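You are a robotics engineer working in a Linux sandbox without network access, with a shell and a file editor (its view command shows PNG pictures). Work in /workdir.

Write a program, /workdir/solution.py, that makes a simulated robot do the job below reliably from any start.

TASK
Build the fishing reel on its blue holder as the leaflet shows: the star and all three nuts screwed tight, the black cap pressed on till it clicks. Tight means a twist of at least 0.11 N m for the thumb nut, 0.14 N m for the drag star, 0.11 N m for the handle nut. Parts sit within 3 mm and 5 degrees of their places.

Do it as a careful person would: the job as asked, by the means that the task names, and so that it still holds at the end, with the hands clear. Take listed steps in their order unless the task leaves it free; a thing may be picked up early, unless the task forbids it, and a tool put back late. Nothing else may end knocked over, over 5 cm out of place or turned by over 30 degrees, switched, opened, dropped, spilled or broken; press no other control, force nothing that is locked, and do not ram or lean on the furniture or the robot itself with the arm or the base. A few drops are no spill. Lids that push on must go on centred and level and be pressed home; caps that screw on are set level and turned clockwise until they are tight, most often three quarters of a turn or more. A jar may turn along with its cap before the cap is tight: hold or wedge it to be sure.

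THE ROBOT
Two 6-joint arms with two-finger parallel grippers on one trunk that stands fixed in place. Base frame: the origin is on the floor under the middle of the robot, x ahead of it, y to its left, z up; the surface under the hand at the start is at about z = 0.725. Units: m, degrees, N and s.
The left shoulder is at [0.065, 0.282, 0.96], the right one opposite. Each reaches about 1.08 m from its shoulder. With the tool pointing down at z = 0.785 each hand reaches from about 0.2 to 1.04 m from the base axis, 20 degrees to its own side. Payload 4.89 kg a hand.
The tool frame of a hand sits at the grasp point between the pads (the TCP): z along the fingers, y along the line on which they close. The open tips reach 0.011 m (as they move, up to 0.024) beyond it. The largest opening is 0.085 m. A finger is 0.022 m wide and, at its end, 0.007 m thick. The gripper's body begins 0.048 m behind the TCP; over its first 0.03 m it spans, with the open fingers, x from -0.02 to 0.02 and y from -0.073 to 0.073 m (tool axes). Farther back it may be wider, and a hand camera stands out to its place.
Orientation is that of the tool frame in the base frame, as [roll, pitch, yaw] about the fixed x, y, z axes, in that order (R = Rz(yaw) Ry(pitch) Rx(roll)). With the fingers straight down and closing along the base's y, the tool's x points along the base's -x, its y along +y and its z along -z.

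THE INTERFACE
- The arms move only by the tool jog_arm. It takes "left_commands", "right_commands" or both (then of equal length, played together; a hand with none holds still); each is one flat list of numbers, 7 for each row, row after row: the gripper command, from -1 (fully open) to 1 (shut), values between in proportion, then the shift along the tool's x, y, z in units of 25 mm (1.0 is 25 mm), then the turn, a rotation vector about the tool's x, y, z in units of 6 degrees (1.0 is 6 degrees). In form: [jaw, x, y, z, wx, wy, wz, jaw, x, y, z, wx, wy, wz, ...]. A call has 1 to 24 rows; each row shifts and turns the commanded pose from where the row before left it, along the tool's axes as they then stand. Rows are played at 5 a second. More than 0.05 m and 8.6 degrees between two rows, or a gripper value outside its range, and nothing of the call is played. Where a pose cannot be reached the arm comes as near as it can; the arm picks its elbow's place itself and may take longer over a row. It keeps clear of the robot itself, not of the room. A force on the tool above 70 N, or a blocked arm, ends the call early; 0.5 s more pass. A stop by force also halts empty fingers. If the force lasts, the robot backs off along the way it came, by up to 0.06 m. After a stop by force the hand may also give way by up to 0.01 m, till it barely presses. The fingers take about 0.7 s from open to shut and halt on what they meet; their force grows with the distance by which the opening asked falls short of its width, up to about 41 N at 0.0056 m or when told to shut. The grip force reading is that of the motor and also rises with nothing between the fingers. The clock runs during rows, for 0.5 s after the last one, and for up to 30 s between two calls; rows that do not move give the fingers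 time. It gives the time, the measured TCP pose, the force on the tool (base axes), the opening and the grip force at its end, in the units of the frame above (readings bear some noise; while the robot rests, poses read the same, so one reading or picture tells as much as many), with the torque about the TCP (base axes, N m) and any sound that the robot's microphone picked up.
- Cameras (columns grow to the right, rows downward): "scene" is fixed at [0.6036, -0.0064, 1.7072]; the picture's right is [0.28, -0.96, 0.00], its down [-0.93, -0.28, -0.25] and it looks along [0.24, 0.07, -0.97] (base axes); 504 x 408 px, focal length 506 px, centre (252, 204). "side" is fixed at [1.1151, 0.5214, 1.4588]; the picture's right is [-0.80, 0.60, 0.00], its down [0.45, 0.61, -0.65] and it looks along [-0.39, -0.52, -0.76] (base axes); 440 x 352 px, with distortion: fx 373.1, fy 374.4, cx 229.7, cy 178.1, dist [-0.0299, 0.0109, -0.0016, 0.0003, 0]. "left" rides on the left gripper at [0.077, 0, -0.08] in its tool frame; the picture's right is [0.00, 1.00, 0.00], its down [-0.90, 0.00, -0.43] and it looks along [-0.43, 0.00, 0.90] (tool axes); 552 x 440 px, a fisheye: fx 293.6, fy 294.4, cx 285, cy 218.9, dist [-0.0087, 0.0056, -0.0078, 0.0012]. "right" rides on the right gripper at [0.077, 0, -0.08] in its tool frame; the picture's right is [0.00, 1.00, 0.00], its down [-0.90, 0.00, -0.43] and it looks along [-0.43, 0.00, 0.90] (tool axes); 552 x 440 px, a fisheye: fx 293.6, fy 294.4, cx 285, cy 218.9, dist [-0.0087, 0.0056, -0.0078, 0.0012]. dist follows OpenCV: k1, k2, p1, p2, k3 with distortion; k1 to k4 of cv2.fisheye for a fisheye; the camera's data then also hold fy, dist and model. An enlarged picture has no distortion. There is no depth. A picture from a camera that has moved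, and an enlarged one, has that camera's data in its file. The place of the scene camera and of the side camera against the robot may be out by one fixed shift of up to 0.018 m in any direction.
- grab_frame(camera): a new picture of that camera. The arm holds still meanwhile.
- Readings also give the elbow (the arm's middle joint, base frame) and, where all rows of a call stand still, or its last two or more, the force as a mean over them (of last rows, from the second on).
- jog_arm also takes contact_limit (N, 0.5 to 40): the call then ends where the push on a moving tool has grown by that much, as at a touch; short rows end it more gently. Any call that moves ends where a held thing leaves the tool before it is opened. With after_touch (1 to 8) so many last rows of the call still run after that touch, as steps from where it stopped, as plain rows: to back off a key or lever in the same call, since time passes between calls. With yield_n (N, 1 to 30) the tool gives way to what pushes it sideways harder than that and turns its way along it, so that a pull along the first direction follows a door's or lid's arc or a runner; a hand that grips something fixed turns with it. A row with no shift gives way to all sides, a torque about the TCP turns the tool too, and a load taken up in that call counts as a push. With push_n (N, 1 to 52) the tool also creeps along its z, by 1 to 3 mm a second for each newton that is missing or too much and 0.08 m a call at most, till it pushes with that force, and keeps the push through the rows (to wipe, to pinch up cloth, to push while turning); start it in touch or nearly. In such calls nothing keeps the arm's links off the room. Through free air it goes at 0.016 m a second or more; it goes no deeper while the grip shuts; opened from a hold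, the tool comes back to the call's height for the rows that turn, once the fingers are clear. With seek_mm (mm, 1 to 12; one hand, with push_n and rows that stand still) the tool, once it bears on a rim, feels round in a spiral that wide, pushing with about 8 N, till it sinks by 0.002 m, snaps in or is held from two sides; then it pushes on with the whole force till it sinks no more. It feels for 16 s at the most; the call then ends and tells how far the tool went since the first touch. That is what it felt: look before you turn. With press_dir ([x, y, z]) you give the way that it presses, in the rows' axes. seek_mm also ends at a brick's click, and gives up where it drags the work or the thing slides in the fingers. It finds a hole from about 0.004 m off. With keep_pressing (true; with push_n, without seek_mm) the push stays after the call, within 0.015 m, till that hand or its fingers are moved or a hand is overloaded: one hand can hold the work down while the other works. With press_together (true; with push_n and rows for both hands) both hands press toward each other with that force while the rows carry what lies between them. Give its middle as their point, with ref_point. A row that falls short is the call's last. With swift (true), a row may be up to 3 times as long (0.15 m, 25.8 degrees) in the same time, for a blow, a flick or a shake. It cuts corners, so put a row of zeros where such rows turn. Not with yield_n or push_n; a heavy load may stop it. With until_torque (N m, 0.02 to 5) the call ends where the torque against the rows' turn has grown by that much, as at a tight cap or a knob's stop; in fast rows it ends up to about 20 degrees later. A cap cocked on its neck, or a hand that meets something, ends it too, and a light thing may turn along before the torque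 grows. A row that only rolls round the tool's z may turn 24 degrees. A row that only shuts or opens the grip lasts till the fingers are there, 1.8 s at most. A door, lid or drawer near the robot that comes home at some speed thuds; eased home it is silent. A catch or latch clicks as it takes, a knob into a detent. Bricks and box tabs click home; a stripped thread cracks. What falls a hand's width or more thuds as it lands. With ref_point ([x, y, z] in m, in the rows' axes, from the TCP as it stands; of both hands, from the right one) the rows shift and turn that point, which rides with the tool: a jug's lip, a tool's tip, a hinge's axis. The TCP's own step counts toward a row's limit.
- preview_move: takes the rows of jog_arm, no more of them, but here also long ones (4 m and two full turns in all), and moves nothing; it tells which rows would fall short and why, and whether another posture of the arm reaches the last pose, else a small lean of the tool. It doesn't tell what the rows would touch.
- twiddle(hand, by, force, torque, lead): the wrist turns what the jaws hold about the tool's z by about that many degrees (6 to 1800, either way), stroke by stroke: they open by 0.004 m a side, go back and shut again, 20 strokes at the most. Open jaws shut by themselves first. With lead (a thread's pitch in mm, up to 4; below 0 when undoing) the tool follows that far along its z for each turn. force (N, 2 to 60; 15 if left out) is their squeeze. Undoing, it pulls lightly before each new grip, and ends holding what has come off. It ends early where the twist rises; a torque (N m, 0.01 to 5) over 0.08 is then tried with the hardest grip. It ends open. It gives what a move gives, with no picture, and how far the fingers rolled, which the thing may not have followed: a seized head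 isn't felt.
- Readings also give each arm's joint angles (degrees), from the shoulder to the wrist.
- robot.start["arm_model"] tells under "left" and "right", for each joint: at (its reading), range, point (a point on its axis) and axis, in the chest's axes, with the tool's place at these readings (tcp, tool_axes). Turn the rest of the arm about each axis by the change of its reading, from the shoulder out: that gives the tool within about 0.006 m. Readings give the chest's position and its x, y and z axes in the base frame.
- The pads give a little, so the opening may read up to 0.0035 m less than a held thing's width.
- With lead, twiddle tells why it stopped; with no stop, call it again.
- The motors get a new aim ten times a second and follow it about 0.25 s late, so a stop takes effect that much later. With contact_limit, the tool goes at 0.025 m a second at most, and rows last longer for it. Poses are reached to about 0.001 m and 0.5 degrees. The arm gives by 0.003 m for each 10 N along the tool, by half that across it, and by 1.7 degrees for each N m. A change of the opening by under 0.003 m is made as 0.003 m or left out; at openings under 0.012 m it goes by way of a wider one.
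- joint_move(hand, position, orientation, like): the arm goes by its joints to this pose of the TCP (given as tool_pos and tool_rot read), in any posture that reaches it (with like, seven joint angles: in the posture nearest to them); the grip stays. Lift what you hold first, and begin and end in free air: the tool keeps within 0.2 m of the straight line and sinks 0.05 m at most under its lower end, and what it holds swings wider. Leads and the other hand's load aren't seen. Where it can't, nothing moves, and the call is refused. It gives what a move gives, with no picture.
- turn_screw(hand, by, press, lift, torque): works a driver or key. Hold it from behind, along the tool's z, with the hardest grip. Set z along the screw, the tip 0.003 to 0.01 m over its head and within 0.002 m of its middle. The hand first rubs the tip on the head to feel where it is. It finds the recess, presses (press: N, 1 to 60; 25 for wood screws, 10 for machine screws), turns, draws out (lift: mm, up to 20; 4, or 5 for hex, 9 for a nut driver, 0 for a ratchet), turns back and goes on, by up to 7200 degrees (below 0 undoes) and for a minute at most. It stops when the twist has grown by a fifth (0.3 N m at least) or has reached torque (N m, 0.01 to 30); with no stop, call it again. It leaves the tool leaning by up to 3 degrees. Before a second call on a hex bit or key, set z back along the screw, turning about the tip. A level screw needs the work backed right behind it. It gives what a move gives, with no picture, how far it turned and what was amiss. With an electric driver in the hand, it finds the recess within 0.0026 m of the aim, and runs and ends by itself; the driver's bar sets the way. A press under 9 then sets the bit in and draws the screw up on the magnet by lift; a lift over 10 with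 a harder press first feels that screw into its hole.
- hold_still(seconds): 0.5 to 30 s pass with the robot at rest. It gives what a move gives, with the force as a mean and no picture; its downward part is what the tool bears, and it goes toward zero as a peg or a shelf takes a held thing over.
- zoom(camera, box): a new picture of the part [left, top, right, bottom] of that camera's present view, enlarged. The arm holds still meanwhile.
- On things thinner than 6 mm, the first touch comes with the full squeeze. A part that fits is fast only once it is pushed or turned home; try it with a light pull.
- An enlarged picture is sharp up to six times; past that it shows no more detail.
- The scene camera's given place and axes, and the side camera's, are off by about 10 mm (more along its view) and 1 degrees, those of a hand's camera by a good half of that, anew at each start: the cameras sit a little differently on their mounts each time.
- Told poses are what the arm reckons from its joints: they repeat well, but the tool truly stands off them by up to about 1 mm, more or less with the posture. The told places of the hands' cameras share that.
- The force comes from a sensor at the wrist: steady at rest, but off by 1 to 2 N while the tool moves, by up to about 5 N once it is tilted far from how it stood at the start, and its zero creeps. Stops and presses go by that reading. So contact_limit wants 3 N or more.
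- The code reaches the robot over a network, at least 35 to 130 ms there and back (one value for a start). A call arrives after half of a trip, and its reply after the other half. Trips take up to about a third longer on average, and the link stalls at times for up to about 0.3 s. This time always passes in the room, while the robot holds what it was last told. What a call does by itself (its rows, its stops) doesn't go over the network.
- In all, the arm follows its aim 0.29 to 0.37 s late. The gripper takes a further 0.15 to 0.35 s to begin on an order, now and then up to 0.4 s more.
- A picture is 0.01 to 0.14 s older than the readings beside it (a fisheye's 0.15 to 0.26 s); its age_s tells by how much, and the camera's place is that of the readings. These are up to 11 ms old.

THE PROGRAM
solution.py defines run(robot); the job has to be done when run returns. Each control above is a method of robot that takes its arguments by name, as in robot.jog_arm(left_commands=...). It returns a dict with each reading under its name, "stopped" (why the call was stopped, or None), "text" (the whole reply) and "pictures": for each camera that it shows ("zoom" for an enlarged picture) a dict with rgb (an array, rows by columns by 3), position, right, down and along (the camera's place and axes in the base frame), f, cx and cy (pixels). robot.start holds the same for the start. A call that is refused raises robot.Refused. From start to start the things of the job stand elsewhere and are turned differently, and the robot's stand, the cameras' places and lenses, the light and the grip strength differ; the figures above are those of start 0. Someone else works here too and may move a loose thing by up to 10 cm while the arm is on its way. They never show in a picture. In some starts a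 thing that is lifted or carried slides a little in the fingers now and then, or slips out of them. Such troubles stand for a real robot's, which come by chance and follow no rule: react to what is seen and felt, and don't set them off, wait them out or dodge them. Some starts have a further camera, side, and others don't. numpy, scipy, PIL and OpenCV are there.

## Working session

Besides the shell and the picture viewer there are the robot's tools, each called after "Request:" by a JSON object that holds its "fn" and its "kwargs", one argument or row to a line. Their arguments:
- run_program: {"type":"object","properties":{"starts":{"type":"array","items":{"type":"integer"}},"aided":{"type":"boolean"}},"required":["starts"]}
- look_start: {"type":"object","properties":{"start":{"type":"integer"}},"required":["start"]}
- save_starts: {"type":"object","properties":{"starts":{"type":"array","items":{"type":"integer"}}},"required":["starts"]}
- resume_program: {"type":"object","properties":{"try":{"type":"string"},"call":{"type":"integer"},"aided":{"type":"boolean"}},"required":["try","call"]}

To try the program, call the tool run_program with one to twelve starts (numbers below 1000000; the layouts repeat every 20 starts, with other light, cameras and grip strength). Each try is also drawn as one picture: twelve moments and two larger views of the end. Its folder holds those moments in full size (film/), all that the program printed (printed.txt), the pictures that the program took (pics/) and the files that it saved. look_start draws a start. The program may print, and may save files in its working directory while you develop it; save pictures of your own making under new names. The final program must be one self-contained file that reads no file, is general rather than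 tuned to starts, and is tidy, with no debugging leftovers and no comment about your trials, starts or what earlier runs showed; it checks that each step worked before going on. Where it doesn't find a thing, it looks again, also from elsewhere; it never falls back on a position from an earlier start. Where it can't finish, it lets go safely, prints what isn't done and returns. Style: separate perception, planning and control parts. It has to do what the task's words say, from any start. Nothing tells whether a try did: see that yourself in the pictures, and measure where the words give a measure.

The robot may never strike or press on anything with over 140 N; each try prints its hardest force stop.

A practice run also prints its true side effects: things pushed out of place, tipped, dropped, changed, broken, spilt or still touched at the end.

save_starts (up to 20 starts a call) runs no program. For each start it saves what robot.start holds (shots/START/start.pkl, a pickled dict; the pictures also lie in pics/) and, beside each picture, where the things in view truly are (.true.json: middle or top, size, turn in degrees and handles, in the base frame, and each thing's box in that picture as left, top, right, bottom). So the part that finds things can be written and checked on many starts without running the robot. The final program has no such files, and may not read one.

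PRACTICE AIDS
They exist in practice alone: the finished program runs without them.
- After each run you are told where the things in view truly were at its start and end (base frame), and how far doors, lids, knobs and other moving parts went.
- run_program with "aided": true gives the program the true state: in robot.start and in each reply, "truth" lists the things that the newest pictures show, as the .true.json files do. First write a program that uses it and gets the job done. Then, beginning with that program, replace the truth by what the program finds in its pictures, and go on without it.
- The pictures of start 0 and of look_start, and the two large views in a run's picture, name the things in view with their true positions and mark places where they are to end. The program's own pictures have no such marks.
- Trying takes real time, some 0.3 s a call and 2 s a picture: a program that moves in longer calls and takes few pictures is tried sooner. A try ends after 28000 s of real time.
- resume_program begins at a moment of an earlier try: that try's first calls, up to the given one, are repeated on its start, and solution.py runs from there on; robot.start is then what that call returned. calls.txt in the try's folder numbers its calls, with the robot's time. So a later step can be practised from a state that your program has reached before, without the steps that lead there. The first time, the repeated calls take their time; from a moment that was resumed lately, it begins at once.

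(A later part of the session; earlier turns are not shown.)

```bash
cd /workdir; cat src/50_plan.py
```

```text
# ----------------------------------------------------------------------------
# Planning
# ----------------------------------------------------------------------------

SIDES = {"left": 1, "right": -1}
ROLL_LIMIT = 162.0
LEANS = (0, 3, -3, 6, 9, 12, 18, 24, 30, 36)
STEEP_LEANS = (*LEANS, 42, 48, 54, 60)
PLAY = 9.0           # how much wider than a part the fingers open
THIN = 3.0
FALLEN = 32.0        # the tilt beyond which a part has to be set upright first


def arm_base(side):
    return np.array([60.0, 420.0 * SIDES[side], 960.0])


def wrist_of(side, tool):
    """The wrist's middle joint as seen from the shoulder, the direction of the link to it, and that of the arm."""
    z = tool.R[:, 2]
    wrist = tool.p - 242 * z - arm_base(side)
    bearing = np.arctan2(wrist[1], wrist[0]) + np.arcsin(SIDES[side] * 134 / max(np.hypot(*wrist[:2]), 134))
    ahead = np.array([np.cos(bearing), np.sin(bearing), 0.0])
    return wrist, unit(np.array([-z[2] * ahead[0], -z[2] * ahead[1], z @ ahead])), ahead


def stretch(side, tool):
    """How much further the arm could stretch at a tool pose, and the angle of its last joint there."""
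    wrist, link, ahead = wrist_of(side, tool)
    end = wrist - 100 * link
    return 817 - np.hypot(end @ ahead, end[2]), np.degrees(np.arctan2(link @ tool.R[:, 1], -link @ tool.R[:, 0]))


def arm_points(side, tool, skin):
    """A skin at a tool pose, and the underside of the wrist, which gets low when the tool leans."""
    wrist, link, ahead = wrist_of(side, tool)
    joints = arm_base(side) + wrist - 100 * link + np.outer((0, 65, 130), SIDES[side] * np.cross(UP, ahead))
    return np.r_[tool(skin), (joints[:, None] + 40 * FACES[:36:4] - 46 * UP).reshape(-1, 3)]


def strain(side, *tools):
    """A cost for postures near the arm's limits; infinite beyond them."""
    reserves, rolls = np.array([stretch(side, tool) for tool in tools]).T
    reserve, roll = reserves.min(), np.abs(rolls).max()
    return np.inf if reserve < 4 or roll > ROLL_LIMIT else max(0.0, 1 - reserve / 25) + 3 / (reserve + 15) + roll / 400


def pulled_in(side, tool):
    """The nearest pose at the same height that the arm reaches."""
    while stretch(side, tool)[0] < 4:
        tool = tool.shifted(2 * unit((arm_base(side) - tool.p) * (1, 1, 0)))
    return tool


def swing_between(side, start, goal):
    """The turn about the upright from one pose to another, the way round that keeps the last joint in its range."""
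    q = Rotation.from_matrix(goal.R @ start.R.T).as_quat()
    rolled = stretch(side, start)[1] - stretch(side, goal)[1]
    return rolled + wrap(np.degrees(2 * np.arctan2(q[2], q[3])) - rolled)


def line(side, start, goal, step, finer=1):
    """Evenly spaced poses from after start up to goal."""
    yaw = swing_between(side, start, goal)
    rest = Rotation.from_matrix(start.R.T @ turn(UP, -yaw) @ goal.R).as_rotvec(degrees=True)
    count = finer * int(1 + max(np.linalg.norm(goal.p - start.p) / step, np.hypot(yaw, np.linalg.norm(rest)) / 8.0))
    return [Pose(turn(UP, yaw * t) @ start.R @ Rotation.from_rotvec(rest * t, degrees=True).as_matrix(),
                 start.p + t * (goal.p - start.p)) for t in np.arange(1, count + 1) / count]


@lru_cache(maxsize=None)
def hand_skin(opening, shutting_to):
    """The gripper's surface in the tool frame, as deep as its fingers get while they shut."""
    points = SIDEWAYS(hand_shape(opening).skin)
    points = points[(points[:, 2] > -130) | (np.arange(len(points)) % 5 == 0)]
    return points + UP * (tip_depth(shutting_to) - tip_depth(opening))


@lru_cache(maxsize=None)
def skin_at(width, holding):
    """The gripper's surface around a part of some width, and also that of the shut fingers where it is holding it."""
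    ajar, shut = hand_skin(round(width + PLAY), round(width)), hand_skin(round(width), round(width))
    return np.r_[ajar, shut[shut[:, 2] > -30]] if holding else ajar


def route(side, start, goal, skin, relief, loaded, clearance=10.0):
    """Poses from start to goal, over whatever is in the way; a load is carried low and slowly."""
    wide, finer = relief.widened(7), 4
    level = goal.raised(min(0.0, start.p[2] - goal.p[2])) if loaded else goal
    poses = [start] + line(side, start, level, 22.0 if loaded else 40.0, finer)
    for _ in range(2):
        needs = np.array([pose.p[2] + max(0.0, clearance - wide.gap(arm_points(side, pose, skin))) for pose in poses])
        needs = np.array([needs[max(0, i - finer):i + finer + 1].max() for i in range(len(poses))])
        needs = np.minimum(np.maximum.accumulate(needs), np.maximum.accumulate(needs[::-1])[::-1])
        poses = [pulled_in(side, pose.raised(z - pose.p[2])) for pose, z in zip(poses, needs)]
    corners = [start] + poses[::finer] + [goal]
    return [pose for a, b in zip(corners, corners[1:]) for pose in line(side, a, b, 45.0)]


def cleared(side, tool, skin, relief, clearance=10.0):
    """A pose raised until it is clear of everything."""
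    return pulled_in(side, tool.raised(max(0.0, clearance - relief.widened(7).gap(arm_points(side, tool, skin)))))


def viewpoints(side, tool, mount, skin, body, others, relief):
    """Two poses, rolled from the given one, from which the hand's camera sees most of a body."""
    found = []
    for roll in (0, 60, -60, 120, -120):
        pose = cleared(side, tool @ placed(yaw=roll), skin, relief)
        if abs(stretch(side, tool)[1] + roll) < ROLL_LIMIT:
            eye, marks = (pose @ mount).p, body.pose(body.shape.skin[::1 + len(body.shape.skin) // 60])
            hidden = np.any([other.hides(marks, eye, 0.0) for other in others], axis=0).mean()
            found.append((hidden + abs(roll) / 300 + (pose.p[2] - tool.p[2]) / 300, pose))
    return [pose for _, pose in sorted(found, key=lambda pair: pair[0])[1::-1]]


def calibration_poses(side, target):
    """Tool poses from which the hand's camera sees the holder from several sides and distances."""
    bearing = np.degrees(np.arctan2(*(target - arm_base(side))[1::-1]))
    poses = []
    for swing, extra, roll, distance in ((0, 0, 0, 200), (0, 0, -90, 140), (0, 0, 0, 140), (0, 0, 90, 140),
                                         (0, 25, 0, 140), (35, 12, 0, 160), (-35, 12, 0, 160)):
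        for lean in range(0, 40, 3):
            R = tool_axes(bearing + swing, lean + extra) @ turn(UP, roll)
            if stretch(side, Pose(R, target - distance * R[:, 2]))[0] > 20:
                poses.append(Pose(R, target - distance * R[:, 2]))
                break
    return poses


def grasp_at(site, heading, lean, shift=0.0):
    """The tool's pose in a part's frame, with the lowest corner of the pads at the site's `tips`."""
    side = 1 if lean >= 0 else -1
    corner = turn(UP, heading) @ (shift - side * 11 * (1 - abs(lean) / 50), 0, 0) + (*site.at, site.tips)
    R = tool_axes(heading, lean)
    return Pose(R, corner - R @ (11 * side, 0, tip_depth(site.width)))


def least_hold(site):
    """How much of a wall the pads must cover; for a thin part the finger tips feel their way down."""
    wall = site.top - site.low
    return -0.6 if wall < THIN else 4.5


def spare_height(site, lean, shift):
    """How much higher than usual the pads may sit and still hold."""
    behind, slope = 11 * (1 - abs(lean) / 50) - np.sign(lean) * shift, np.tan(np.radians(abs(lean)))
    lost = behind * slope if behind >= 0 else -behind / slope
    return site.top - site.tips - lost - least_hold(site)


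@dataclass
class Carry:
    """How a part is to be taken from where it lies to `goal`; the hand comes the last `lead` along the part's axis."""
    cost: float
    side: str
    width: float
    grasp: Pose
    goal: Pose
    lead: float = 0.0


def fit_in(points, relief, least, most):
    """The cost of a lack of room for the hand, and by how much it has to stay higher."""
    options = []
    for room, cost in ((0, 1.2), (2, 0.4), (5, 0.0)):
        rise = max(least, 0.4 - relief.widened(room).gap(points))
        options.append((cost + 0.12 * rise if rise <= most else np.inf, rise))
        if rise > most:
            break
    return min(options)


def grasps(part, here, sides, leans):
    """For each way of holding the hand, the plainest first: its cost and the free grasps with theirs."""
    pose, there = part.body.pose, here.with_bodies([part.body])
    ways = [(site.cost + abs(lean) / 20 + abs(shift) / 15, side, site, lean, shift)
            for side, site, lean, shift in product(sides, SITES[part.kind], leans, (0, 6, -6))
            if shift == 0 or abs(lean) < 10 and part.kind not in PERIODS]
    for base, side, site, lean, shift in sorted(ways, key=lambda way: way[0]):
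        found = []
        for heading in site.headings:
            grasp = grasp_at(site, heading, lean, shift)
            tool = pose @ grasp
            cost = base + strain(side, tool, tool.raised(60))
            cost += sum(np.linalg.norm(tool.p - bad.p) < 15 and angle_between(tool, bad) < 18 for bad in part.shunned)
            if cost < np.inf:
                least = max(0.0, 0.4 - there.gap(tool(skin_at(site.width, False))))
                points = arm_points(side, tool, skin_at(site.width, True))
                cramped, rise = fit_in(points, here, least, spare_height(site, lean, shift))
                if cramped < np.inf:
                    found.append((cost + cramped, grasp.raised(rise)))
        yield base, side, site, sorted(found, key=lambda pair: pair[0])


def cost_of_taking(part, here):
    """The cost of the best grasp on a part."""
    least = np.inf
    for base, _, _, options in grasps(part, here, SIDES, STEEP_LEANS):
        if base > least:
            break
        least = min([least] + [cost for cost, _ in options])
    return least


def carries(part, goal, period, max_drop, here, sides, leans):
    """The better ways to take a part to `goal`, or to that turned by a multiple of `period`; best first.

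    `here` is the relief without the part.
    """
    headroom = here.under(goal(part.body.shape.skin)).max() + 14 - goal.p[2]
    found, least = [], np.inf
    for base, side, site, options in grasps(part, here, sides, leans):
        if base > least or part.body.pose.tilt > FALLEN:
            break
        for (cost, grasp), yaw in product(options if period > 10 else options[:1], np.arange(0, 360, period)):
            place = goal @ placed(yaw=yaw)
            cost += strain(side, place @ grasp, (place @ grasp).raised(headroom))
            if cost < np.inf:
                cramped, _ = fit_in(arm_points(side, place @ grasp, skin_at(site.width, True)), here, 0.0, max_drop)
                rolled = abs(stretch(side, place @ grasp)[1] - stretch(side, part.body.pose @ grasp)[1])
                if cramped < np.inf:
                    cost += 0.5 * cramped + rolled / 900
                    found.append(Carry(cost, side, site.width, grasp, place, site.top - site.tips + 4))
                    least = min(least, cost)
    return sorted(found, key=lambda carry: carry.cost)


def plan_fitting(bench, part, step, sides=SIDES):
    """The best way to take a part straight to its seat, if there is one."""
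    period = 10.0 if step.twist else PERIODS.get(part.kind, 10.0)
    return next(iter(carries(part, bench.seat(step), period, step.drop, bench.relief(part), sides, LEANS)), None)


def free_spots(part, board, here):
    """Places on the board with room for a part; the roomiest and nearest first."""
    room = cv2.distanceTransform(np.uint8(here.heights == BOARD_Z), cv2.DIST_L2, 3)[::10, ::10]
    places = np.moveaxis(np.indices(room.shape), 0, -1) * 10 + Relief.ORIGIN
    radius = part.body.shape.radius
    worth = (np.minimum(room, radius + 35) - 0.2 * np.maximum(places[..., 0] - board.p[0] + 60, 0)
             - 0.05 * np.linalg.norm(places - part.body.pose.p[:2], axis=-1))
    free = room > radius + 4
    while free.any():
        place = places[free][np.argmax(worth[free])]
        free &= np.linalg.norm(places - place, axis=-1) > 50
        yield placed(*place, BOARD_Z)


def spare_shift(site, grasp, along):
    """How far a grasp may be shifted along a direction of the part's frame and still hold."""
    shifts, length = np.arange(0.0, 30.0, 0.25), site.top - site.low
    wall = site.frame(np.linspace((*site.at, site.low), (*site.at, site.top), 40))
    x, _, z = np.moveaxis(grasp.inverse()(wall - shifts[:, None, None] * along), -1, 0)
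    held = length * np.mean((np.abs(x) < 11) & (np.abs(z - tip_depth(site.width) + 18) < 18), 1)
    return shifts[held > max(least_hold(site), 0.3 * length)].max(initial=-1.0)


def grasps_all_round(part, here, sides):
    """The free grasps on a part that lies any way up, each after its cost, hand and site."""
    pose, there = part.body.pose, here.with_bodies([part.body])
    if part.kind not in PERIODS:
        pose = pose @ placed(yaw=np.degrees(np.arctan2(pose.R[2, 1], pose.R[2, 0])))
    for site in SITES[part.kind] + SPARE_SITES.get(part.kind, []):
        for heading, lean in product((heading for heading in site.headings if heading % 15 == 0), range(-180, 180, 6)):
            R, middle = tool_axes(heading, lean), (*site.at, (site.low + site.top) / 2)
            tool = pose @ site.frame @ Pose(R, middle - (tip_depth(site.width) - 9) * R[:, 2])
            if tool.tilt < 112 or abs(tool.R[2, 1]) > (0.7 if part.kind in PERIODS else 0.3):
                continue
            for side in sides:
                cost = site.cost + strain(side, tool, tool.raised(60)) + (180 - tool.tilt) / 90 + 2 * abs(tool.R[2, 1])
                if cost < np.inf:
                    least = max(0.0, 0.4 - there.gap(tool(skin_at(site.width, False))))
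                    most = spare_shift(site, pose.inverse() @ tool, pose.R[2])
                    cramped, rise = fit_in(arm_points(side, tool, skin_at(site.width, True)), here, least, most)
                    if cramped < np.inf:
                        yield cost + 0.5 * cramped, side, site, part.body.pose.inverse() @ tool.raised(rise)


def way_up(kind, R):
    """0 for a part that stands, 1 for one on its side and 2 for one upside down."""
    return int(round(Pose(R).tilt / 90)) % (2 if kind in REVERSIBLE else 3)


def ways_to_set_down(kind, grasp):
    """Orientations in which a held part can be let go, each after its cost; it may be left to tip on its foot."""
    shape, across = SHAPES[kind], grasp.R[:, 1]
    tipping = np.degrees(np.arctan2(np.linalg.norm(shape.blocks[0].outline, axis=1).min(), shape.centre[2]))
    ways = [(8 * share ** 2, turn(across, end + share * tipping))
            for share in (0, 0.2, -0.2, 0.4, -0.4) for end in (0, 180)[:1 + (kind in REVERSIBLE)]]
    if kind in PERIODS:
        others = [pose.R for pose in ways_to_lie(kind)]
    elif abs(across[2]) > 0.9:
        others = [turn((1, 0, 0), 90.0) @ turn(UP, roll) for roll in range(0, 360, 15)]
    else:
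        others = [turn(across, angle) for angle in (90, -90, 180)]
    return ways + [(0.0, R) for R in others if way_up(kind, R)]


def turnovers(part, here, board, holds, way):
    """Carries, the best first, that leave a part on the board in a given way up."""
    shape, ends, found = part.body.shape, [], []
    for cost, side, site, grasp in holds:
        for extra, R in ways_to_set_down(part.kind, grasp):
            lean = 180 - Pose(R @ grasp.R).tilt
            if way_up(part.kind, R) == way and lean < 72:
                skin, floor = skin_at(site.width, True), np.min(shape.corners @ R[2])
                rise = max(0.0, 0.6 + floor - np.min(grasp(skin) @ R[2]))
                held = grasp.shifted(rise * R[2])
                if rise <= spare_shift(site, grasp, R[2]) and here.gap((part.body.pose @ held)(skin)) > 0.2:
                    rest = Pose(R, (*-(R @ shape.middle)[:2], -floor))
                    ends.append((cost + extra + (lean / 55) ** 2 + 0.06 * rise, side, site, held, rest))
    spots = list(islice(free_spots(part, board, here), 6))
    for cost, side, site, grasp, rest in sorted(ends, key=lambda end: end[0])[:50]:
        for (rank, spot), yaw in product(enumerate(spots), range(0, 360, 20)):
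            goal = spot @ placed(yaw=yaw) @ rest
            swung = abs(swing_between(side, part.body.pose @ grasp, goal @ grasp))
            effort = strain(side, goal @ grasp) + 0.05 * rank + swung / 600
            found.append(Carry(cost + effort, side, site.width, grasp, goal))
    things = Relief(np.where(here.heights > BOARD_Z, here.heights, TABLE_Z)).widened(5)
    for carry in takewhile(lambda carry: carry.cost < np.inf, sorted(found, key=lambda carry: carry.cost)):
        side, first, last = carry.side, part.body.pose @ carry.grasp, carry.goal @ carry.grasp
        points = arm_points(side, last, skin_at(carry.width, True))
        if (min(here.gap(points), things.gap(points) - 3) > 0.2
                and strain(side, *line(side, first.raised(50), last.raised(50), 45.0)) < np.inf):
            yield carry


def plan_righting(bench, part, sides=SIDES, ways=3):
    """A carry that stands a fallen part up, or else one after which it is nearer to that."""
    here = bench.relief(part)
    holds = list(grasps_all_round(part, here, sides))
    for way in range(ways):
        tried, plans = [], []
        for carry in turnovers(part, here, bench.board.pose, holds, way):
            if way == 0:
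                return carry
            if all(turned_by(part.kind, carry.goal, goal) > 40 for goal in tried):
                tried.append(carry.goal)
                body, part.body = part.body, part.body.at(carry.goal)
                sequel, part.body = plan_righting(bench, part, SIDES, way), body
                plans += [replace(carry, cost=carry.cost + sequel.cost)] if sequel else []
                if len(plans) == 3 or len(tried) == 8:
                    break
        if plans:
            return min(plans, key=lambda carry: carry.cost)
    return None


def plan_relay(bench, part, step, sides=SIDES):
    """A way to a place on the board from which a part can be taken to its seat, or at least a step toward that."""
    here, period = bench.relief(part), 10.0 if step.twist else PERIODS.get(part.kind, 10.0)
    for spot in islice(free_spots(part, bench.board.pose, here), 5):
        tried = []
        for carry in carries(part, spot, 10.0, 3.0, here, sides, STEEP_LEANS):
            if all(abs(wrap(carry.goal.yaw - yaw, period)) > 40 for yaw in tried):
                tried.append(carry.goal.yaw)
                moved = Part(part.kind, part.body.at(carry.goal))
                if carries(moved, bench.seat(step), period, step.drop, here, SIDES, LEANS):
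                    return carry
    return plan_righting(bench, part, sides)


def hemmed_in(bench, part):
    """Whether the growing reel would make a part hard to take."""
    if np.linalg.norm(part.body.pose.p - bench.holder.body.pose.p) > 150:
        return False
    later = cost_of_taking(part, bench.relief_before(part))
    return later > 1.5 and later > cost_of_taking(part, bench.relief(part)) + 0.3


@dataclass
class Strokes:
    """How a nut is turned: the hand grips at the heading `first` and turns clockwise by `span`."""
    side: str
    site: Site
    lean: float
    first: float
    span: float

    def next(self, part, seat):
        """The tool's pose for the next grip, across two points of a star, and the turn that is left from there."""
        late = (self.first - part.body.pose.yaw) % PERIODS.get(part.kind, 1e-3)
        return placed(*seat.p) @ grasp_at(self.site, self.first - late, self.lean), self.span - late


def plan_strokes(site, seat, relief):
    """The longest turn that either hand can give a nut on its way down to `seat`."""
    found = []
    for side, lean in product(SIDES, range(0, 31, 3)):
        free = []
        for heading in range(-180, 180, 5):
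            tool = placed(*seat.p) @ grasp_at(site, heading, lean)
            if strain(side, tool, tool.raised(30)) < np.inf and relief.gap(tool(skin_at(site.width, True))) > 0:
                free.append((stretch(side, tool)[1], heading))
        free.sort()
        for i, (_, first) in enumerate(free):
            run = takewhile(lambda pair: wrap(first - 5 * pair[0] - pair[1][1]) == 0, enumerate(free[i:]))
            found.append(Strokes(side, site, lean, first, 5.0 * (len(list(run)) - 1)))
    if not found:
        raise Trouble("there is no room to turn the nut")
    return max(found, key=lambda strokes: strokes.span - 2 * strokes.lean)


def plan_touch(point, relief):
    """The hand and the tool pose with which the shut finger tips best come down on a point."""
    found = []
    for side, lean, heading in product(SIDES, range(0, 31, 3), range(-90, 91, 10)):
        R = tool_axes(heading, lean)
        tool = Pose(R, point - R @ (11.0 * (lean > 0), 0.0, tip_depth(0)))
        if relief.widened(2).gap(tool(hand_skin(0, 0))) > 2.0:
            found.append((strain(side, tool, tool.raised(40)) + lean / 10, side, tool))
    cost, side, tool = min(found, key=lambda option: option[0], default=(np.inf, None, None))
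    if cost == np.inf:
        raise Trouble("there is no room for the fingers")
    return side, tool


def plan_overlook(point, distance, relief):
    """The hand and the tool pose from which a hand's camera sees a point from about a distance."""
    found = []
    for side, lean, heading in product(SIDES, range(0, 41, 10), range(-60, 61, 30)):
        R = tool_axes(heading, lean)
        wanted = Pose(R, point - (Pose(R) @ CAMERA_MOUNT)((0.0, -20.0, distance)))
        tool = cleared(side, wanted, hand_skin(85, 85), relief)
        found.append((strain(side, tool) + lean / 50 + np.linalg.norm(tool.p - wanted.p) / 50, side, tool))
    return min(found, key=lambda option: option[0])[1:]
```

```bash
cd /workdir; cat src/70_job.py
```

```text
# ----------------------------------------------------------------------------
# The job
# ----------------------------------------------------------------------------

AHEAD = np.array([800.0, 0.0, BOARD_Z])     # the middle of the area in which the holder is looked for
ATTEMPTS = 9
SURE = 0.45          # the share of a part's edges that must be seen to believe a fit
# How far a part may be from where it is expected: along x, y and z, and about them.
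GRIPPED = (0.8, 0.8, 0.15, 0.3, 0.3, 2.0)
CARRIED = (0.3, 0.3, 0.3, 0.3, 0.3, 1.0)
ON_SHAFT = (0.5, 0.5, 2.0, 0.3, 0.3, 10.0)


@dataclass
class Load:
    """A part in a hand: the tool's pose in the part's frame, and where the part came from."""
    hand: Hand
    part: Part
    grasp: Pose
    origin: Pose

    def follow(self):
        self.part.body = self.part.body.at(self.hand.pose @ self.grasp.inverse())

    def skin(self):
        return np.r_[self.hand.skin(), self.grasp.inverse()(self.part.body.shape.skin)]


def distinct(places):
    """Leaves out those of some circles that an earlier one covers."""
    earlier = []
    for foot, span in places:
        if all(np.linalg.norm(foot - other) + span > reach + 8 for other, reach in earlier):
            earlier.append((foot, span))
            yield foot, span


class Job:
    """Leads the hands through the leaflet.  `load` is the part in a hand, and `sought` the one last gone for."""

    def __init__(self, robot):
        self.hands = {side: Hand(robot, side) for side in SIDES}
        self.overhead = Overhead(robot)
        self.bench = Bench(placed(*AHEAD))
        self.load, self.sought = None, self.bench.holder

    # -- getting about

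    def go(self, hand, goal):
        relief = self.bench.relief()
        hand.travel(cleared(hand.side, goal, hand.skin(), relief), hand.skin(), relief)

    def park(self, *but):
        """Takes the hands out of the way, the lower one first."""
        for hand in sorted(self.hands.values(), key=lambda hand: hand.pose.p[2]):
            home = Pose(tool_axes(0, 0), (430.0, 430.0 * SIDES[hand.side], 1000.0))
            if hand.side not in but and np.linalg.norm(hand.pose.p - home.p) > 10:
                self.go(hand, home)

    def call(self, side, opening):
        """Gets one hand ready, with the other out of the way."""
        self.park(side)
        self.hands[side].open(opening)
        return self.hands[side]

    def let_go(self, hand):
        self.load = None
        hand.open()
        self.rise(hand)

    def rise(self, hand):
        hand.move(cleared(hand.side, hand.aim.raised(10), hand.skin(), self.bench.relief()), 25.0)

    # -- finding things

    def calibrate(self, hand):
        """Finds how the hand's camera sits on its mount, and with it the holder's place."""
        holder, sightings = self.bench.holder.body, []
        guess = holder.pose
        for pose in calibration_poses(hand.side, holder.middle):
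            self.go(hand, pose)
            view = hand.look(holder.at(guess).corners, (45.0, 18.0, 12.0)[min(len(sightings), 2)])
            support, seen = fit_holder(view, guess if sightings else find_holder(view, guess.p, 130.0))
            if support > SURE:
                sightings.append((view.camera @ hand.mount.inverse(), view.camera.inverse() @ seen))
                hand.mount, guess, miss = fit_mount(sightings, holder)
        if len(sightings) < 4 or miss > 0.5:
            raise Trouble(f"the {hand.side} camera could not be set by the holder")
        return guess

    def scan(self):
        """A sharp view of the board and the table around it."""
        self.park()
        centre = self.bench.board.pose.p[:2]
        return self.overhead.scan(centre - (215, 440), centre + (200, 440))

    def overlook(self, point, radius):
        """A hand's view of the table around a point."""
        side, tool = plan_overlook(point, 330.0, self.bench.relief())
        hand = self.call(side, 85.0)
        self.go(hand, tool)
        return hand.look(point + at_height(circle(radius), 0.0), 0.0)

    def places_of_holder(self):
        """Where the holder seems to be: as the view from above has it, then as the hands' do."""
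        self.park()
        yield find_holder(self.overhead.glance(), AHEAD, 400.0)
        for cell in AHEAD + np.outer((0, 1, -1), (0.0, 200.0, 0.0)):
            yield find_holder(self.overlook(cell, 200.0), cell, 180.0)

    def measure_holder(self):
        """The holder's pose, as the cameras of both hands have it."""
        for rough in self.places_of_holder():
            self.bench = Bench(rough)
            with suppress(Trouble):
                left, right = [self.calibrate(self.call(side, 85.0)) for side in SIDES]
                return left.toward(right, 0.5)
        raise Trouble("the holder is not to be found")

    def prepare(self):
        """Finds the holder, sets the three cameras by it, and finds the parts."""
        holder = self.measure_holder()
        self.bench = Bench(placed(*holder.p[:2], BOARD_Z, holder.yaw))
        view = self.scan()
        _, camera = fit_camera(view, self.bench.board)
        self.overhead.camera = camera @ view.camera.inverse() @ self.overhead.camera
        view.camera = camera
        self.bench.survey(view)
        if self.bench.missing():
            self.search(LEAFLET[0], holder.p)

    def look_twice(self, hand, tool, part, margin):
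        """Two views of a part from around a tool pose."""
        views, bench = [], self.bench
        others = [] if part is bench.holder else bench.bodies(part)
        points = np.concatenate([p.body.corners for p in bench.reel]) if part is bench.holder else part.body.corners
        for pose in viewpoints(hand.side, tool, hand.mount, hand.skin(), part.body, others, bench.relief()):
            self.go(hand, pose)
            views.append(hand.look(points, margin))
        return views

    def sight(self, hand, step, tool):
        """Measures the reel from above the tool pose in which the hand is going to work on it."""
        views = self.look_twice(hand, tool.raised(step.entry - step.seat + 20), self.bench.holder, 4.0)
        if self.bench.measure_reel(views, step) < 0.3:
            raise Trouble("the holder is not where it was")

    def locate(self, hand, part, tool):
        """Measures a loose part from above the tool pose in which it is to be taken."""
        views = self.look_twice(hand, tool.raised(part.body.shape.height), part, 14.0)
        support, body = track(views, part.body, self.bench.bodies(part), RESTING, (8, 8, 13))
        if body.shape.height < THIN:
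            body = body.at(body.pose.raised(max(0.0, -self.bench.ground.gap(body.corners))))
        part.body = body
        if support < SURE - 0.1 * (body.pose.tilt > FALLEN) or not self.bench.bears(part):
            raise Lost(f"the {part.kind} is not where it was")

    def glimpse(self, hand, part, doubt, spans):
        """Measures a part that is right before the hand, as far as it is in sight."""
        view = hand.look(part.body.corners, max(spans) + 2.0)
        support, body = track([view], part.body, self.bench.bodies(part), doubt, spans)
        within_reach = hand.held is None or body.corners[:, 2].max() > hand.pose(hand.skin())[:, 2].min()
        if support > SURE and within_reach:
            part.body = body

    def examine(self, part, foot, span):
        """Measures a part that may lie any way up around a point; tells whether it is there."""
        bench, shape = self.bench, part.body.shape
        side, tool = plan_overlook(foot + 0.6 * shape.radius * UP, 125 + 1.5 * (shape.radius + span), bench.relief())
        part.body = Body(shape, placed(*foot))
        views = self.look_twice(self.call(side, 85.0), tool, part, span + shape.radius / 2)
        support, part.body = fit_anyhow(views, part.kind, foot, bench.around(foot, part), span)
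        failures = sum(np.linalg.norm(pose.p - part.body.middle) < shape.radius + 25 for pose in part.shunned)
        return bench.bears(part) and support - 0.04 * failures > (0.37 if shape.radius > 40 else 0.54)

    def on_its_shaft(self, part, step):
        """Looks whether a lost part has dropped on its own shaft."""
        bench, seat = self.bench, self.bench.seat(step)
        part.body = part.body.at(seat.raised(step.proud))
        side, tool = plan_overlook(seat.p, 170.0, bench.relief())
        views = self.look_twice(self.call(side, 85.0), tool, part, 30.0)
        support, part.body = track(views, part.body, bench.bodies(), ON_SHAFT, (2, 2, 45))
        return support > 0.54 and part.body.pose.p[2] > seat.p[2] - min(3.5, 0.67 * part.body.shape.height)

    def places_to_look(self, kind, survey, near):
        """Where a missing part may lie and how far from there: as the view from above has it, then as the hands' do."""
        bench, radius = self.bench, SHAPES[kind].radius
        changed, strange, reel = survey.changes(bench.backdrop), bench.unexplained(survey), bench.holder.body.pose
        for pixels in (changed & strange, strange, changed):
            yield from product(islice(bench.suspects(kind, survey, pixels), 2), [radius / 2 + 4])
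            if pixels is strange and radius < 20:
                yield reel((74.0, 0.0, 0.0)), 25.0
        if radius < 20:
            yield np.array([*reel.p[:2], bench.relief().without_posts().under(reel((0.0, 25.0, 0.0)))]), 34.0
        cells = bench.board.pose([(x, y, 0.0) for x in (-110, 70) for y in (-280, -90, 90, 280)])
        for cell in sorted(cells, key=lambda cell: np.linalg.norm(cell - near)):
            survey = Survey(self.overlook(cell, 130.0), bench.board)
            yield from product(islice(bench.suspects(kind, survey, bench.unexplained(survey)), 1), [radius / 2 + 4])

    def search(self, step, near):
        """Finds the part that is lost, and any other that is no longer where it was."""
        bench, survey = self.bench, Survey(self.scan(), self.bench.board)
        bench.loose = [part for part in bench.loose if part is not self.sought]
        bench.forget_strays(survey)
        at_reel = np.linalg.norm((near - bench.seat(step).p)[:2]) < 25
        for kind in bench.missing():
            part = Part(kind, Body(SHAPES[kind], Pose()), self.sought.shunned if kind == self.sought.kind else [])
            places = islice(distinct(self.places_to_look(kind, survey, near)), None if kind == step.kind else 4)
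            if (at_reel and kind == step.kind and self.on_its_shaft(part, step)
                    or any(self.examine(part, foot, span) for foot, span in places)):
                bench.add(part)
            at_reel = False

    # -- carrying a part

    def take(self, hand, part, carry):
        """Grips a part and measures how it lies in the fingers."""
        tool, origin = part.body.pose @ carry.grasp, part.body.pose
        above = origin @ carry.grasp.raised(carry.lead)
        start = cleared(hand.side, above, hand.skin(), self.bench.relief(), 5.0)
        flush = part.body.shape.height < THIN and tool(hand.skin())[:, 2].min() > origin.p[2] - 0.5
        self.go(hand, start.raised(6))
        hand.settle(start)
        way = line(hand.side, start, above, 5.0) + line(hand.side, above, tool.raised(-2.5 * flush), 5.0)
        part.shunned.append(tool)
        if hand.play(way, contact_limit=6.0) and hand.pose.p[2] > tool.p[2] + 1.5:
            raise Lost(f"the fingers met something beside the {part.kind}")
        hand.shut_on(carry.width)
        part.shunned.pop()
        if flush:
            hand.relax()
        self.glimpse(hand, part, GRIPPED, (4, 4, 0))
        self.load = Load(hand, part, part.body.pose.inverse() @ hand.pose, origin)

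    def check_grasp(self, span=11.0):
        """Measures the part in the fingers anew, as it may have slid up or down."""
        load = self.load
        load.hand.rest()
        load.follow()
        self.glimpse(load.hand, load.part, CARRIED, (0.5, 0.5, span))
        load.grasp = load.part.body.pose.inverse() @ load.hand.pose

    def lift(self):
        """Draws the load straight up off its peg or shaft; lets go of it if it is fast."""
        hand, part = self.load.hand, self.load.part
        height = max(18.0, 3.0 - self.bench.relief(part).gap(part.body.pose(part.body.shape.skin)))
        if hand.move(hand.aim.raised(height), 3.0, contact_limit=7.0):
            self.load.follow()
            self.let_go(hand)
            raise Trouble(f"the {part.kind} does not come free")

    def bring(self, goal):
        """Lifts the load and carries it to just above whatever stands at a goal."""
        hand, relief, skin = self.load.hand, self.bench.relief(self.load.part), self.load.skin()
        self.lift()
        hand.travel(cleared(hand.side, goal @ self.load.grasp, skin, relief, 12.0), skin, relief)
        self.check_grasp()

    def set_down(self, goal):
        """Puts the load on the board and lets go of it."""
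        hand = self.load.hand
        self.bring(goal)
        tool = goal @ self.load.grasp
        hand.settle(tool.raised(max(6.0, self.load.part.body.pose.p[2] - goal.p[2] - 8)))
        hand.lower(tool.p[2] - 2.0, 5.0)
        self.load.follow()
        self.let_go(hand)

    def descend(self, step, goal):
        """Lowers the load on its shaft as far as it goes; tells whether that is far enough."""
        hand, part = self.load.hand, self.load.part
        for _ in range(4):
            tool = goal @ self.load.grasp
            _, drop = fit_in(tool(skin_at(hand.held, True)), self.bench.relief(part), 0.0, step.drop)
            met = hand.lower(tool.p[2] + (drop or -1.5), 6.0)
            self.check_grasp()
            if part.body.pose.p[2] - goal.p[2] < max(drop, step.proud) + 2.0:
                return True
            if met and not hand.feel_round(part.body.pose.p, 7.0):
                break
        return False

    def insert(self, step, goal):
        """Threads the load on its shaft; returns the goal, turned as the part has gone on."""
        hand, part = self.load.hand, self.load.part
        for _ in range(3):
            self.bring(goal)
            if part.kind not in PERIODS or step.twist:
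                goal = placed(*goal.p, part.body.pose.yaw)
            tool, entry = goal @ self.load.grasp, step.entry - step.seat + 2.5
            hand.settle(tool.raised(part.body.pose.p[2] - goal.p[2] - 8))
            if hand.pose.p[2] > tool.p[2] + entry + 10 and not hand.lower(tool.p[2] + entry + 8, 6.0):
                hand.settle(tool.raised(entry))
            if self.descend(step, goal):
                return goal
        raise Trouble(f"the {part.kind} does not go down its shaft")

    # -- the steps

    def fetch(self, part, step, planner):
        """Measures a part and takes it as a planner has it; returns its goal, or None if it is in its place."""
        self.sought = part
        carry = planner(self.bench, part, step)
        if carry:
            hand = self.call(carry.side, carry.width + PLAY)
            if planner is plan_fitting:
                self.sight(hand, step, carry.goal @ carry.grasp)
            self.locate(hand, part, part.body.pose @ carry.grasp)
            if self.bench.in_place(part, step):
                return None
            carry = planner(self.bench, part, step, [hand.side])
            if not carry:
                raise Trouble(f"the {part.kind} lies otherwise than was thought")
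            self.take(hand, part, carry)
            return carry.goal
        part.shunned.append(part.body.pose)
        raise Lost(f"the {part.kind} cannot be taken as it lies")

    def relay(self, part):
        """Moves a part to a better place on the board, or turns it over there."""
        goal = self.fetch(part, next(step for step in LEAFLET if step.kind == part.kind), plan_relay)
        if goal:
            turned = max(self.load.origin.tilt, goal.tilt) > FALLEN or goal.tilt > 1
            self.set_down(goal)
            foot = np.array([*part.body.middle[:2], BOARD_Z])
            if turned and not self.examine(part, foot, part.body.shape.radius / 2 + 6):
                raise Lost(f"the {part.kind} has not stayed where it was put")

    def place(self, step):
        """Takes a part of the step's kind to its place on the reel."""
        bench = self.bench
        part = min((part for part in bench.loose if part.kind == step.kind), default=None,
                   key=lambda part: np.linalg.norm(part.body.pose.p - bench.seat(step).p))
        if part is None:
            raise Lost(f"no {step.kind} is in sight")
        for _ in range(4):
            if bench.in_place(part, step) or plan_fitting(bench, part, step):
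                break
            self.relay(part)
        goal = not bench.in_place(part, step) and self.fetch(part, step, plan_fitting)
        if goal:
            hand, goal = self.load.hand, self.insert(step, goal)
            self.load, part.body = None, part.body.at(goal.raised(step.proud))
            hand.open()
            self.glimpse(hand, part, ON_SHAFT, (1, 1, 12))
            self.rise(hand)
        if not bench.in_place(part, step):
            raise Trouble(f"the {part.kind} does not sit in its place")
        bench.loose.remove(part)
        bench.fitted.append(part)
        part.body = part.body.at(placed(*bench.seat(step).p, part.body.pose.yaw).raised(step.proud))

    def screw(self, step):
        """Spins the last part down its thread, stroke by stroke, and tightens it until it has twice borne its twist."""
        bench, part, site = self.bench, self.bench.fitted[-1], TURNING_SITES[step.kind]
        strokes = plan_strokes(site, bench.seat(step), bench.relief(part).without_margin())
        hand, pace = self.call(strokes.side, site.width + PLAY), min(20.0, 500 / site.width)
        self.sight(hand, step, strokes.next(part, bench.seat(step))[0])
        seat = bench.seat(step)
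        tool, span = strokes.next(part, seat)
        self.go(hand, tool.raised(10))
        snug, limit, tight = False, SNUG, 0     # a false alarm raises the limit for the next few strokes
        for _ in range(int(5000 / (strokes.span - 30 * (part.kind in PERIODS)))):
            hand.settle(tool)
            self.glimpse(hand, part, ON_SHAFT, (1, 1, 6))
            zero = hand.twist(seat.p)
            hand.grip(0.0)
            if hand.opening < 0.7 * site.width:
                bench.fitted.remove(part)
                raise Lost(f"the {part.kind} is not on its thread")
            hand.move(hand.aim.raised(-1.5))
            if snug:
                twist = hand.tighten(seat.p, 0.3 * pace, zero, 1.4 * step.twist)
                snug = twist > 0.7 * SNUG
                tight = (tight + (twist > step.twist)) * snug
                limit = limit if snug else min(limit + 0.05, 0.2)
            else:
                snug = hand.spin(seat.p, span, pace, limit)
                limit = max(limit - 0.01, SNUG)
            part.body = part.body.at(part.body.pose.swung(seat.p, hand.pose.yaw - tool.yaw))
            if tight == 2:
                break
            tool, span = strokes.next(part, seat)
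            hand.swing(seat.p, swing_between(hand.side, hand.aim, tool), 23.0)
        self.glimpse(hand, part, ON_SHAFT, (1, 1, 6))
        self.rise(hand)
        if tight < 2 or part.body.pose.p[2] > seat.p[2] + 2.5:
            raise Trouble(f"the {part.kind} is not tight on its seat")

    def press(self, step):
        """Presses the last part home with the finger tips."""
        bench, part = self.bench, self.bench.fitted[-1]
        side, tool = plan_touch(part.body.pose((0.0, 0.0, part.body.shape.height)), bench.relief(part))
        hand = self.call(side, 25.0)
        hand.grip(0.0)
        self.go(hand, tool.raised(12))
        hand.settle(tool.raised(5))
        if hand.lower(tool.p[2] - 5, 5.0):
            hand.press(step.push)
        self.rise(hand)
        if not any(hand.clicked for hand in self.hands.values()):
            raise Trouble(f"the {part.kind} has not clicked")
        part.body = part.body.at(placed(*bench.seat(step).p))

    def do(self, number, step):
        """Does what is left of a step; before the first, clears the parts that the reel would hem in."""
        for part in self.bench.loose if number == 0 else []:
            if hemmed_in(self.bench, part):
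                self.relay(part)
        if len(self.bench.fitted) == number:
            self.place(step)
        if step.twist:
            self.screw(step)
        if step.push:
            self.press(step)

    # -- coping with trouble

    def free_hands(self):
        """Puts back what is held, and takes the hands out of the way."""
        if self.load and self.load.hand.held:
            with suppress(Trouble):
                self.check_grasp(40.0)
                self.set_down(self.load.origin)
        for hand in self.hands.values():
            if hand.held or hand.pose.p[2] < 950:
                self.let_go(hand)
                hand.move(pulled_in(hand.side, hand.aim.raised(max(0.0, 870 - hand.aim.p[2]))))
        self.park()

    def persist(self, number, step):
        """Tries a step until it has worked, putting back what is held and searching for what is lost in between."""
        trouble, in_vain = None, 0
        for hand in self.hands.values():
            hand.clicked = False
        for _ in range(ATTEMPTS):
            try:
                if trouble:
                    near = self.load.hand.pose.p if self.load else self.sought.body.pose.p
                    self.free_hands()
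                    if isinstance(trouble, Lost):
                        self.search(step, near)
                        in_vain += all(part.kind != step.kind for part in self.bench.loose)
                return self.do(number, step)
            except Trouble as error:
                trouble = error
                print(f"Step {number + 1}, {step.kind}: {trouble}")
                if in_vain == 2:
                    break
        raise trouble

    def build(self):
        done = 0
        try:
            self.prepare()
            for step in LEAFLET:
                self.persist(done, step)
                done += 1
        except Exception as trouble:     # whatever it was, the hands must still let go
            print(f"Stopped: {trouble}.  Not done: {', '.join(step.kind for step in LEAFLET[done:])}.")
        with suppress(Trouble):
            self.free_hands()


def run(robot):
    Job(robot).build()
```

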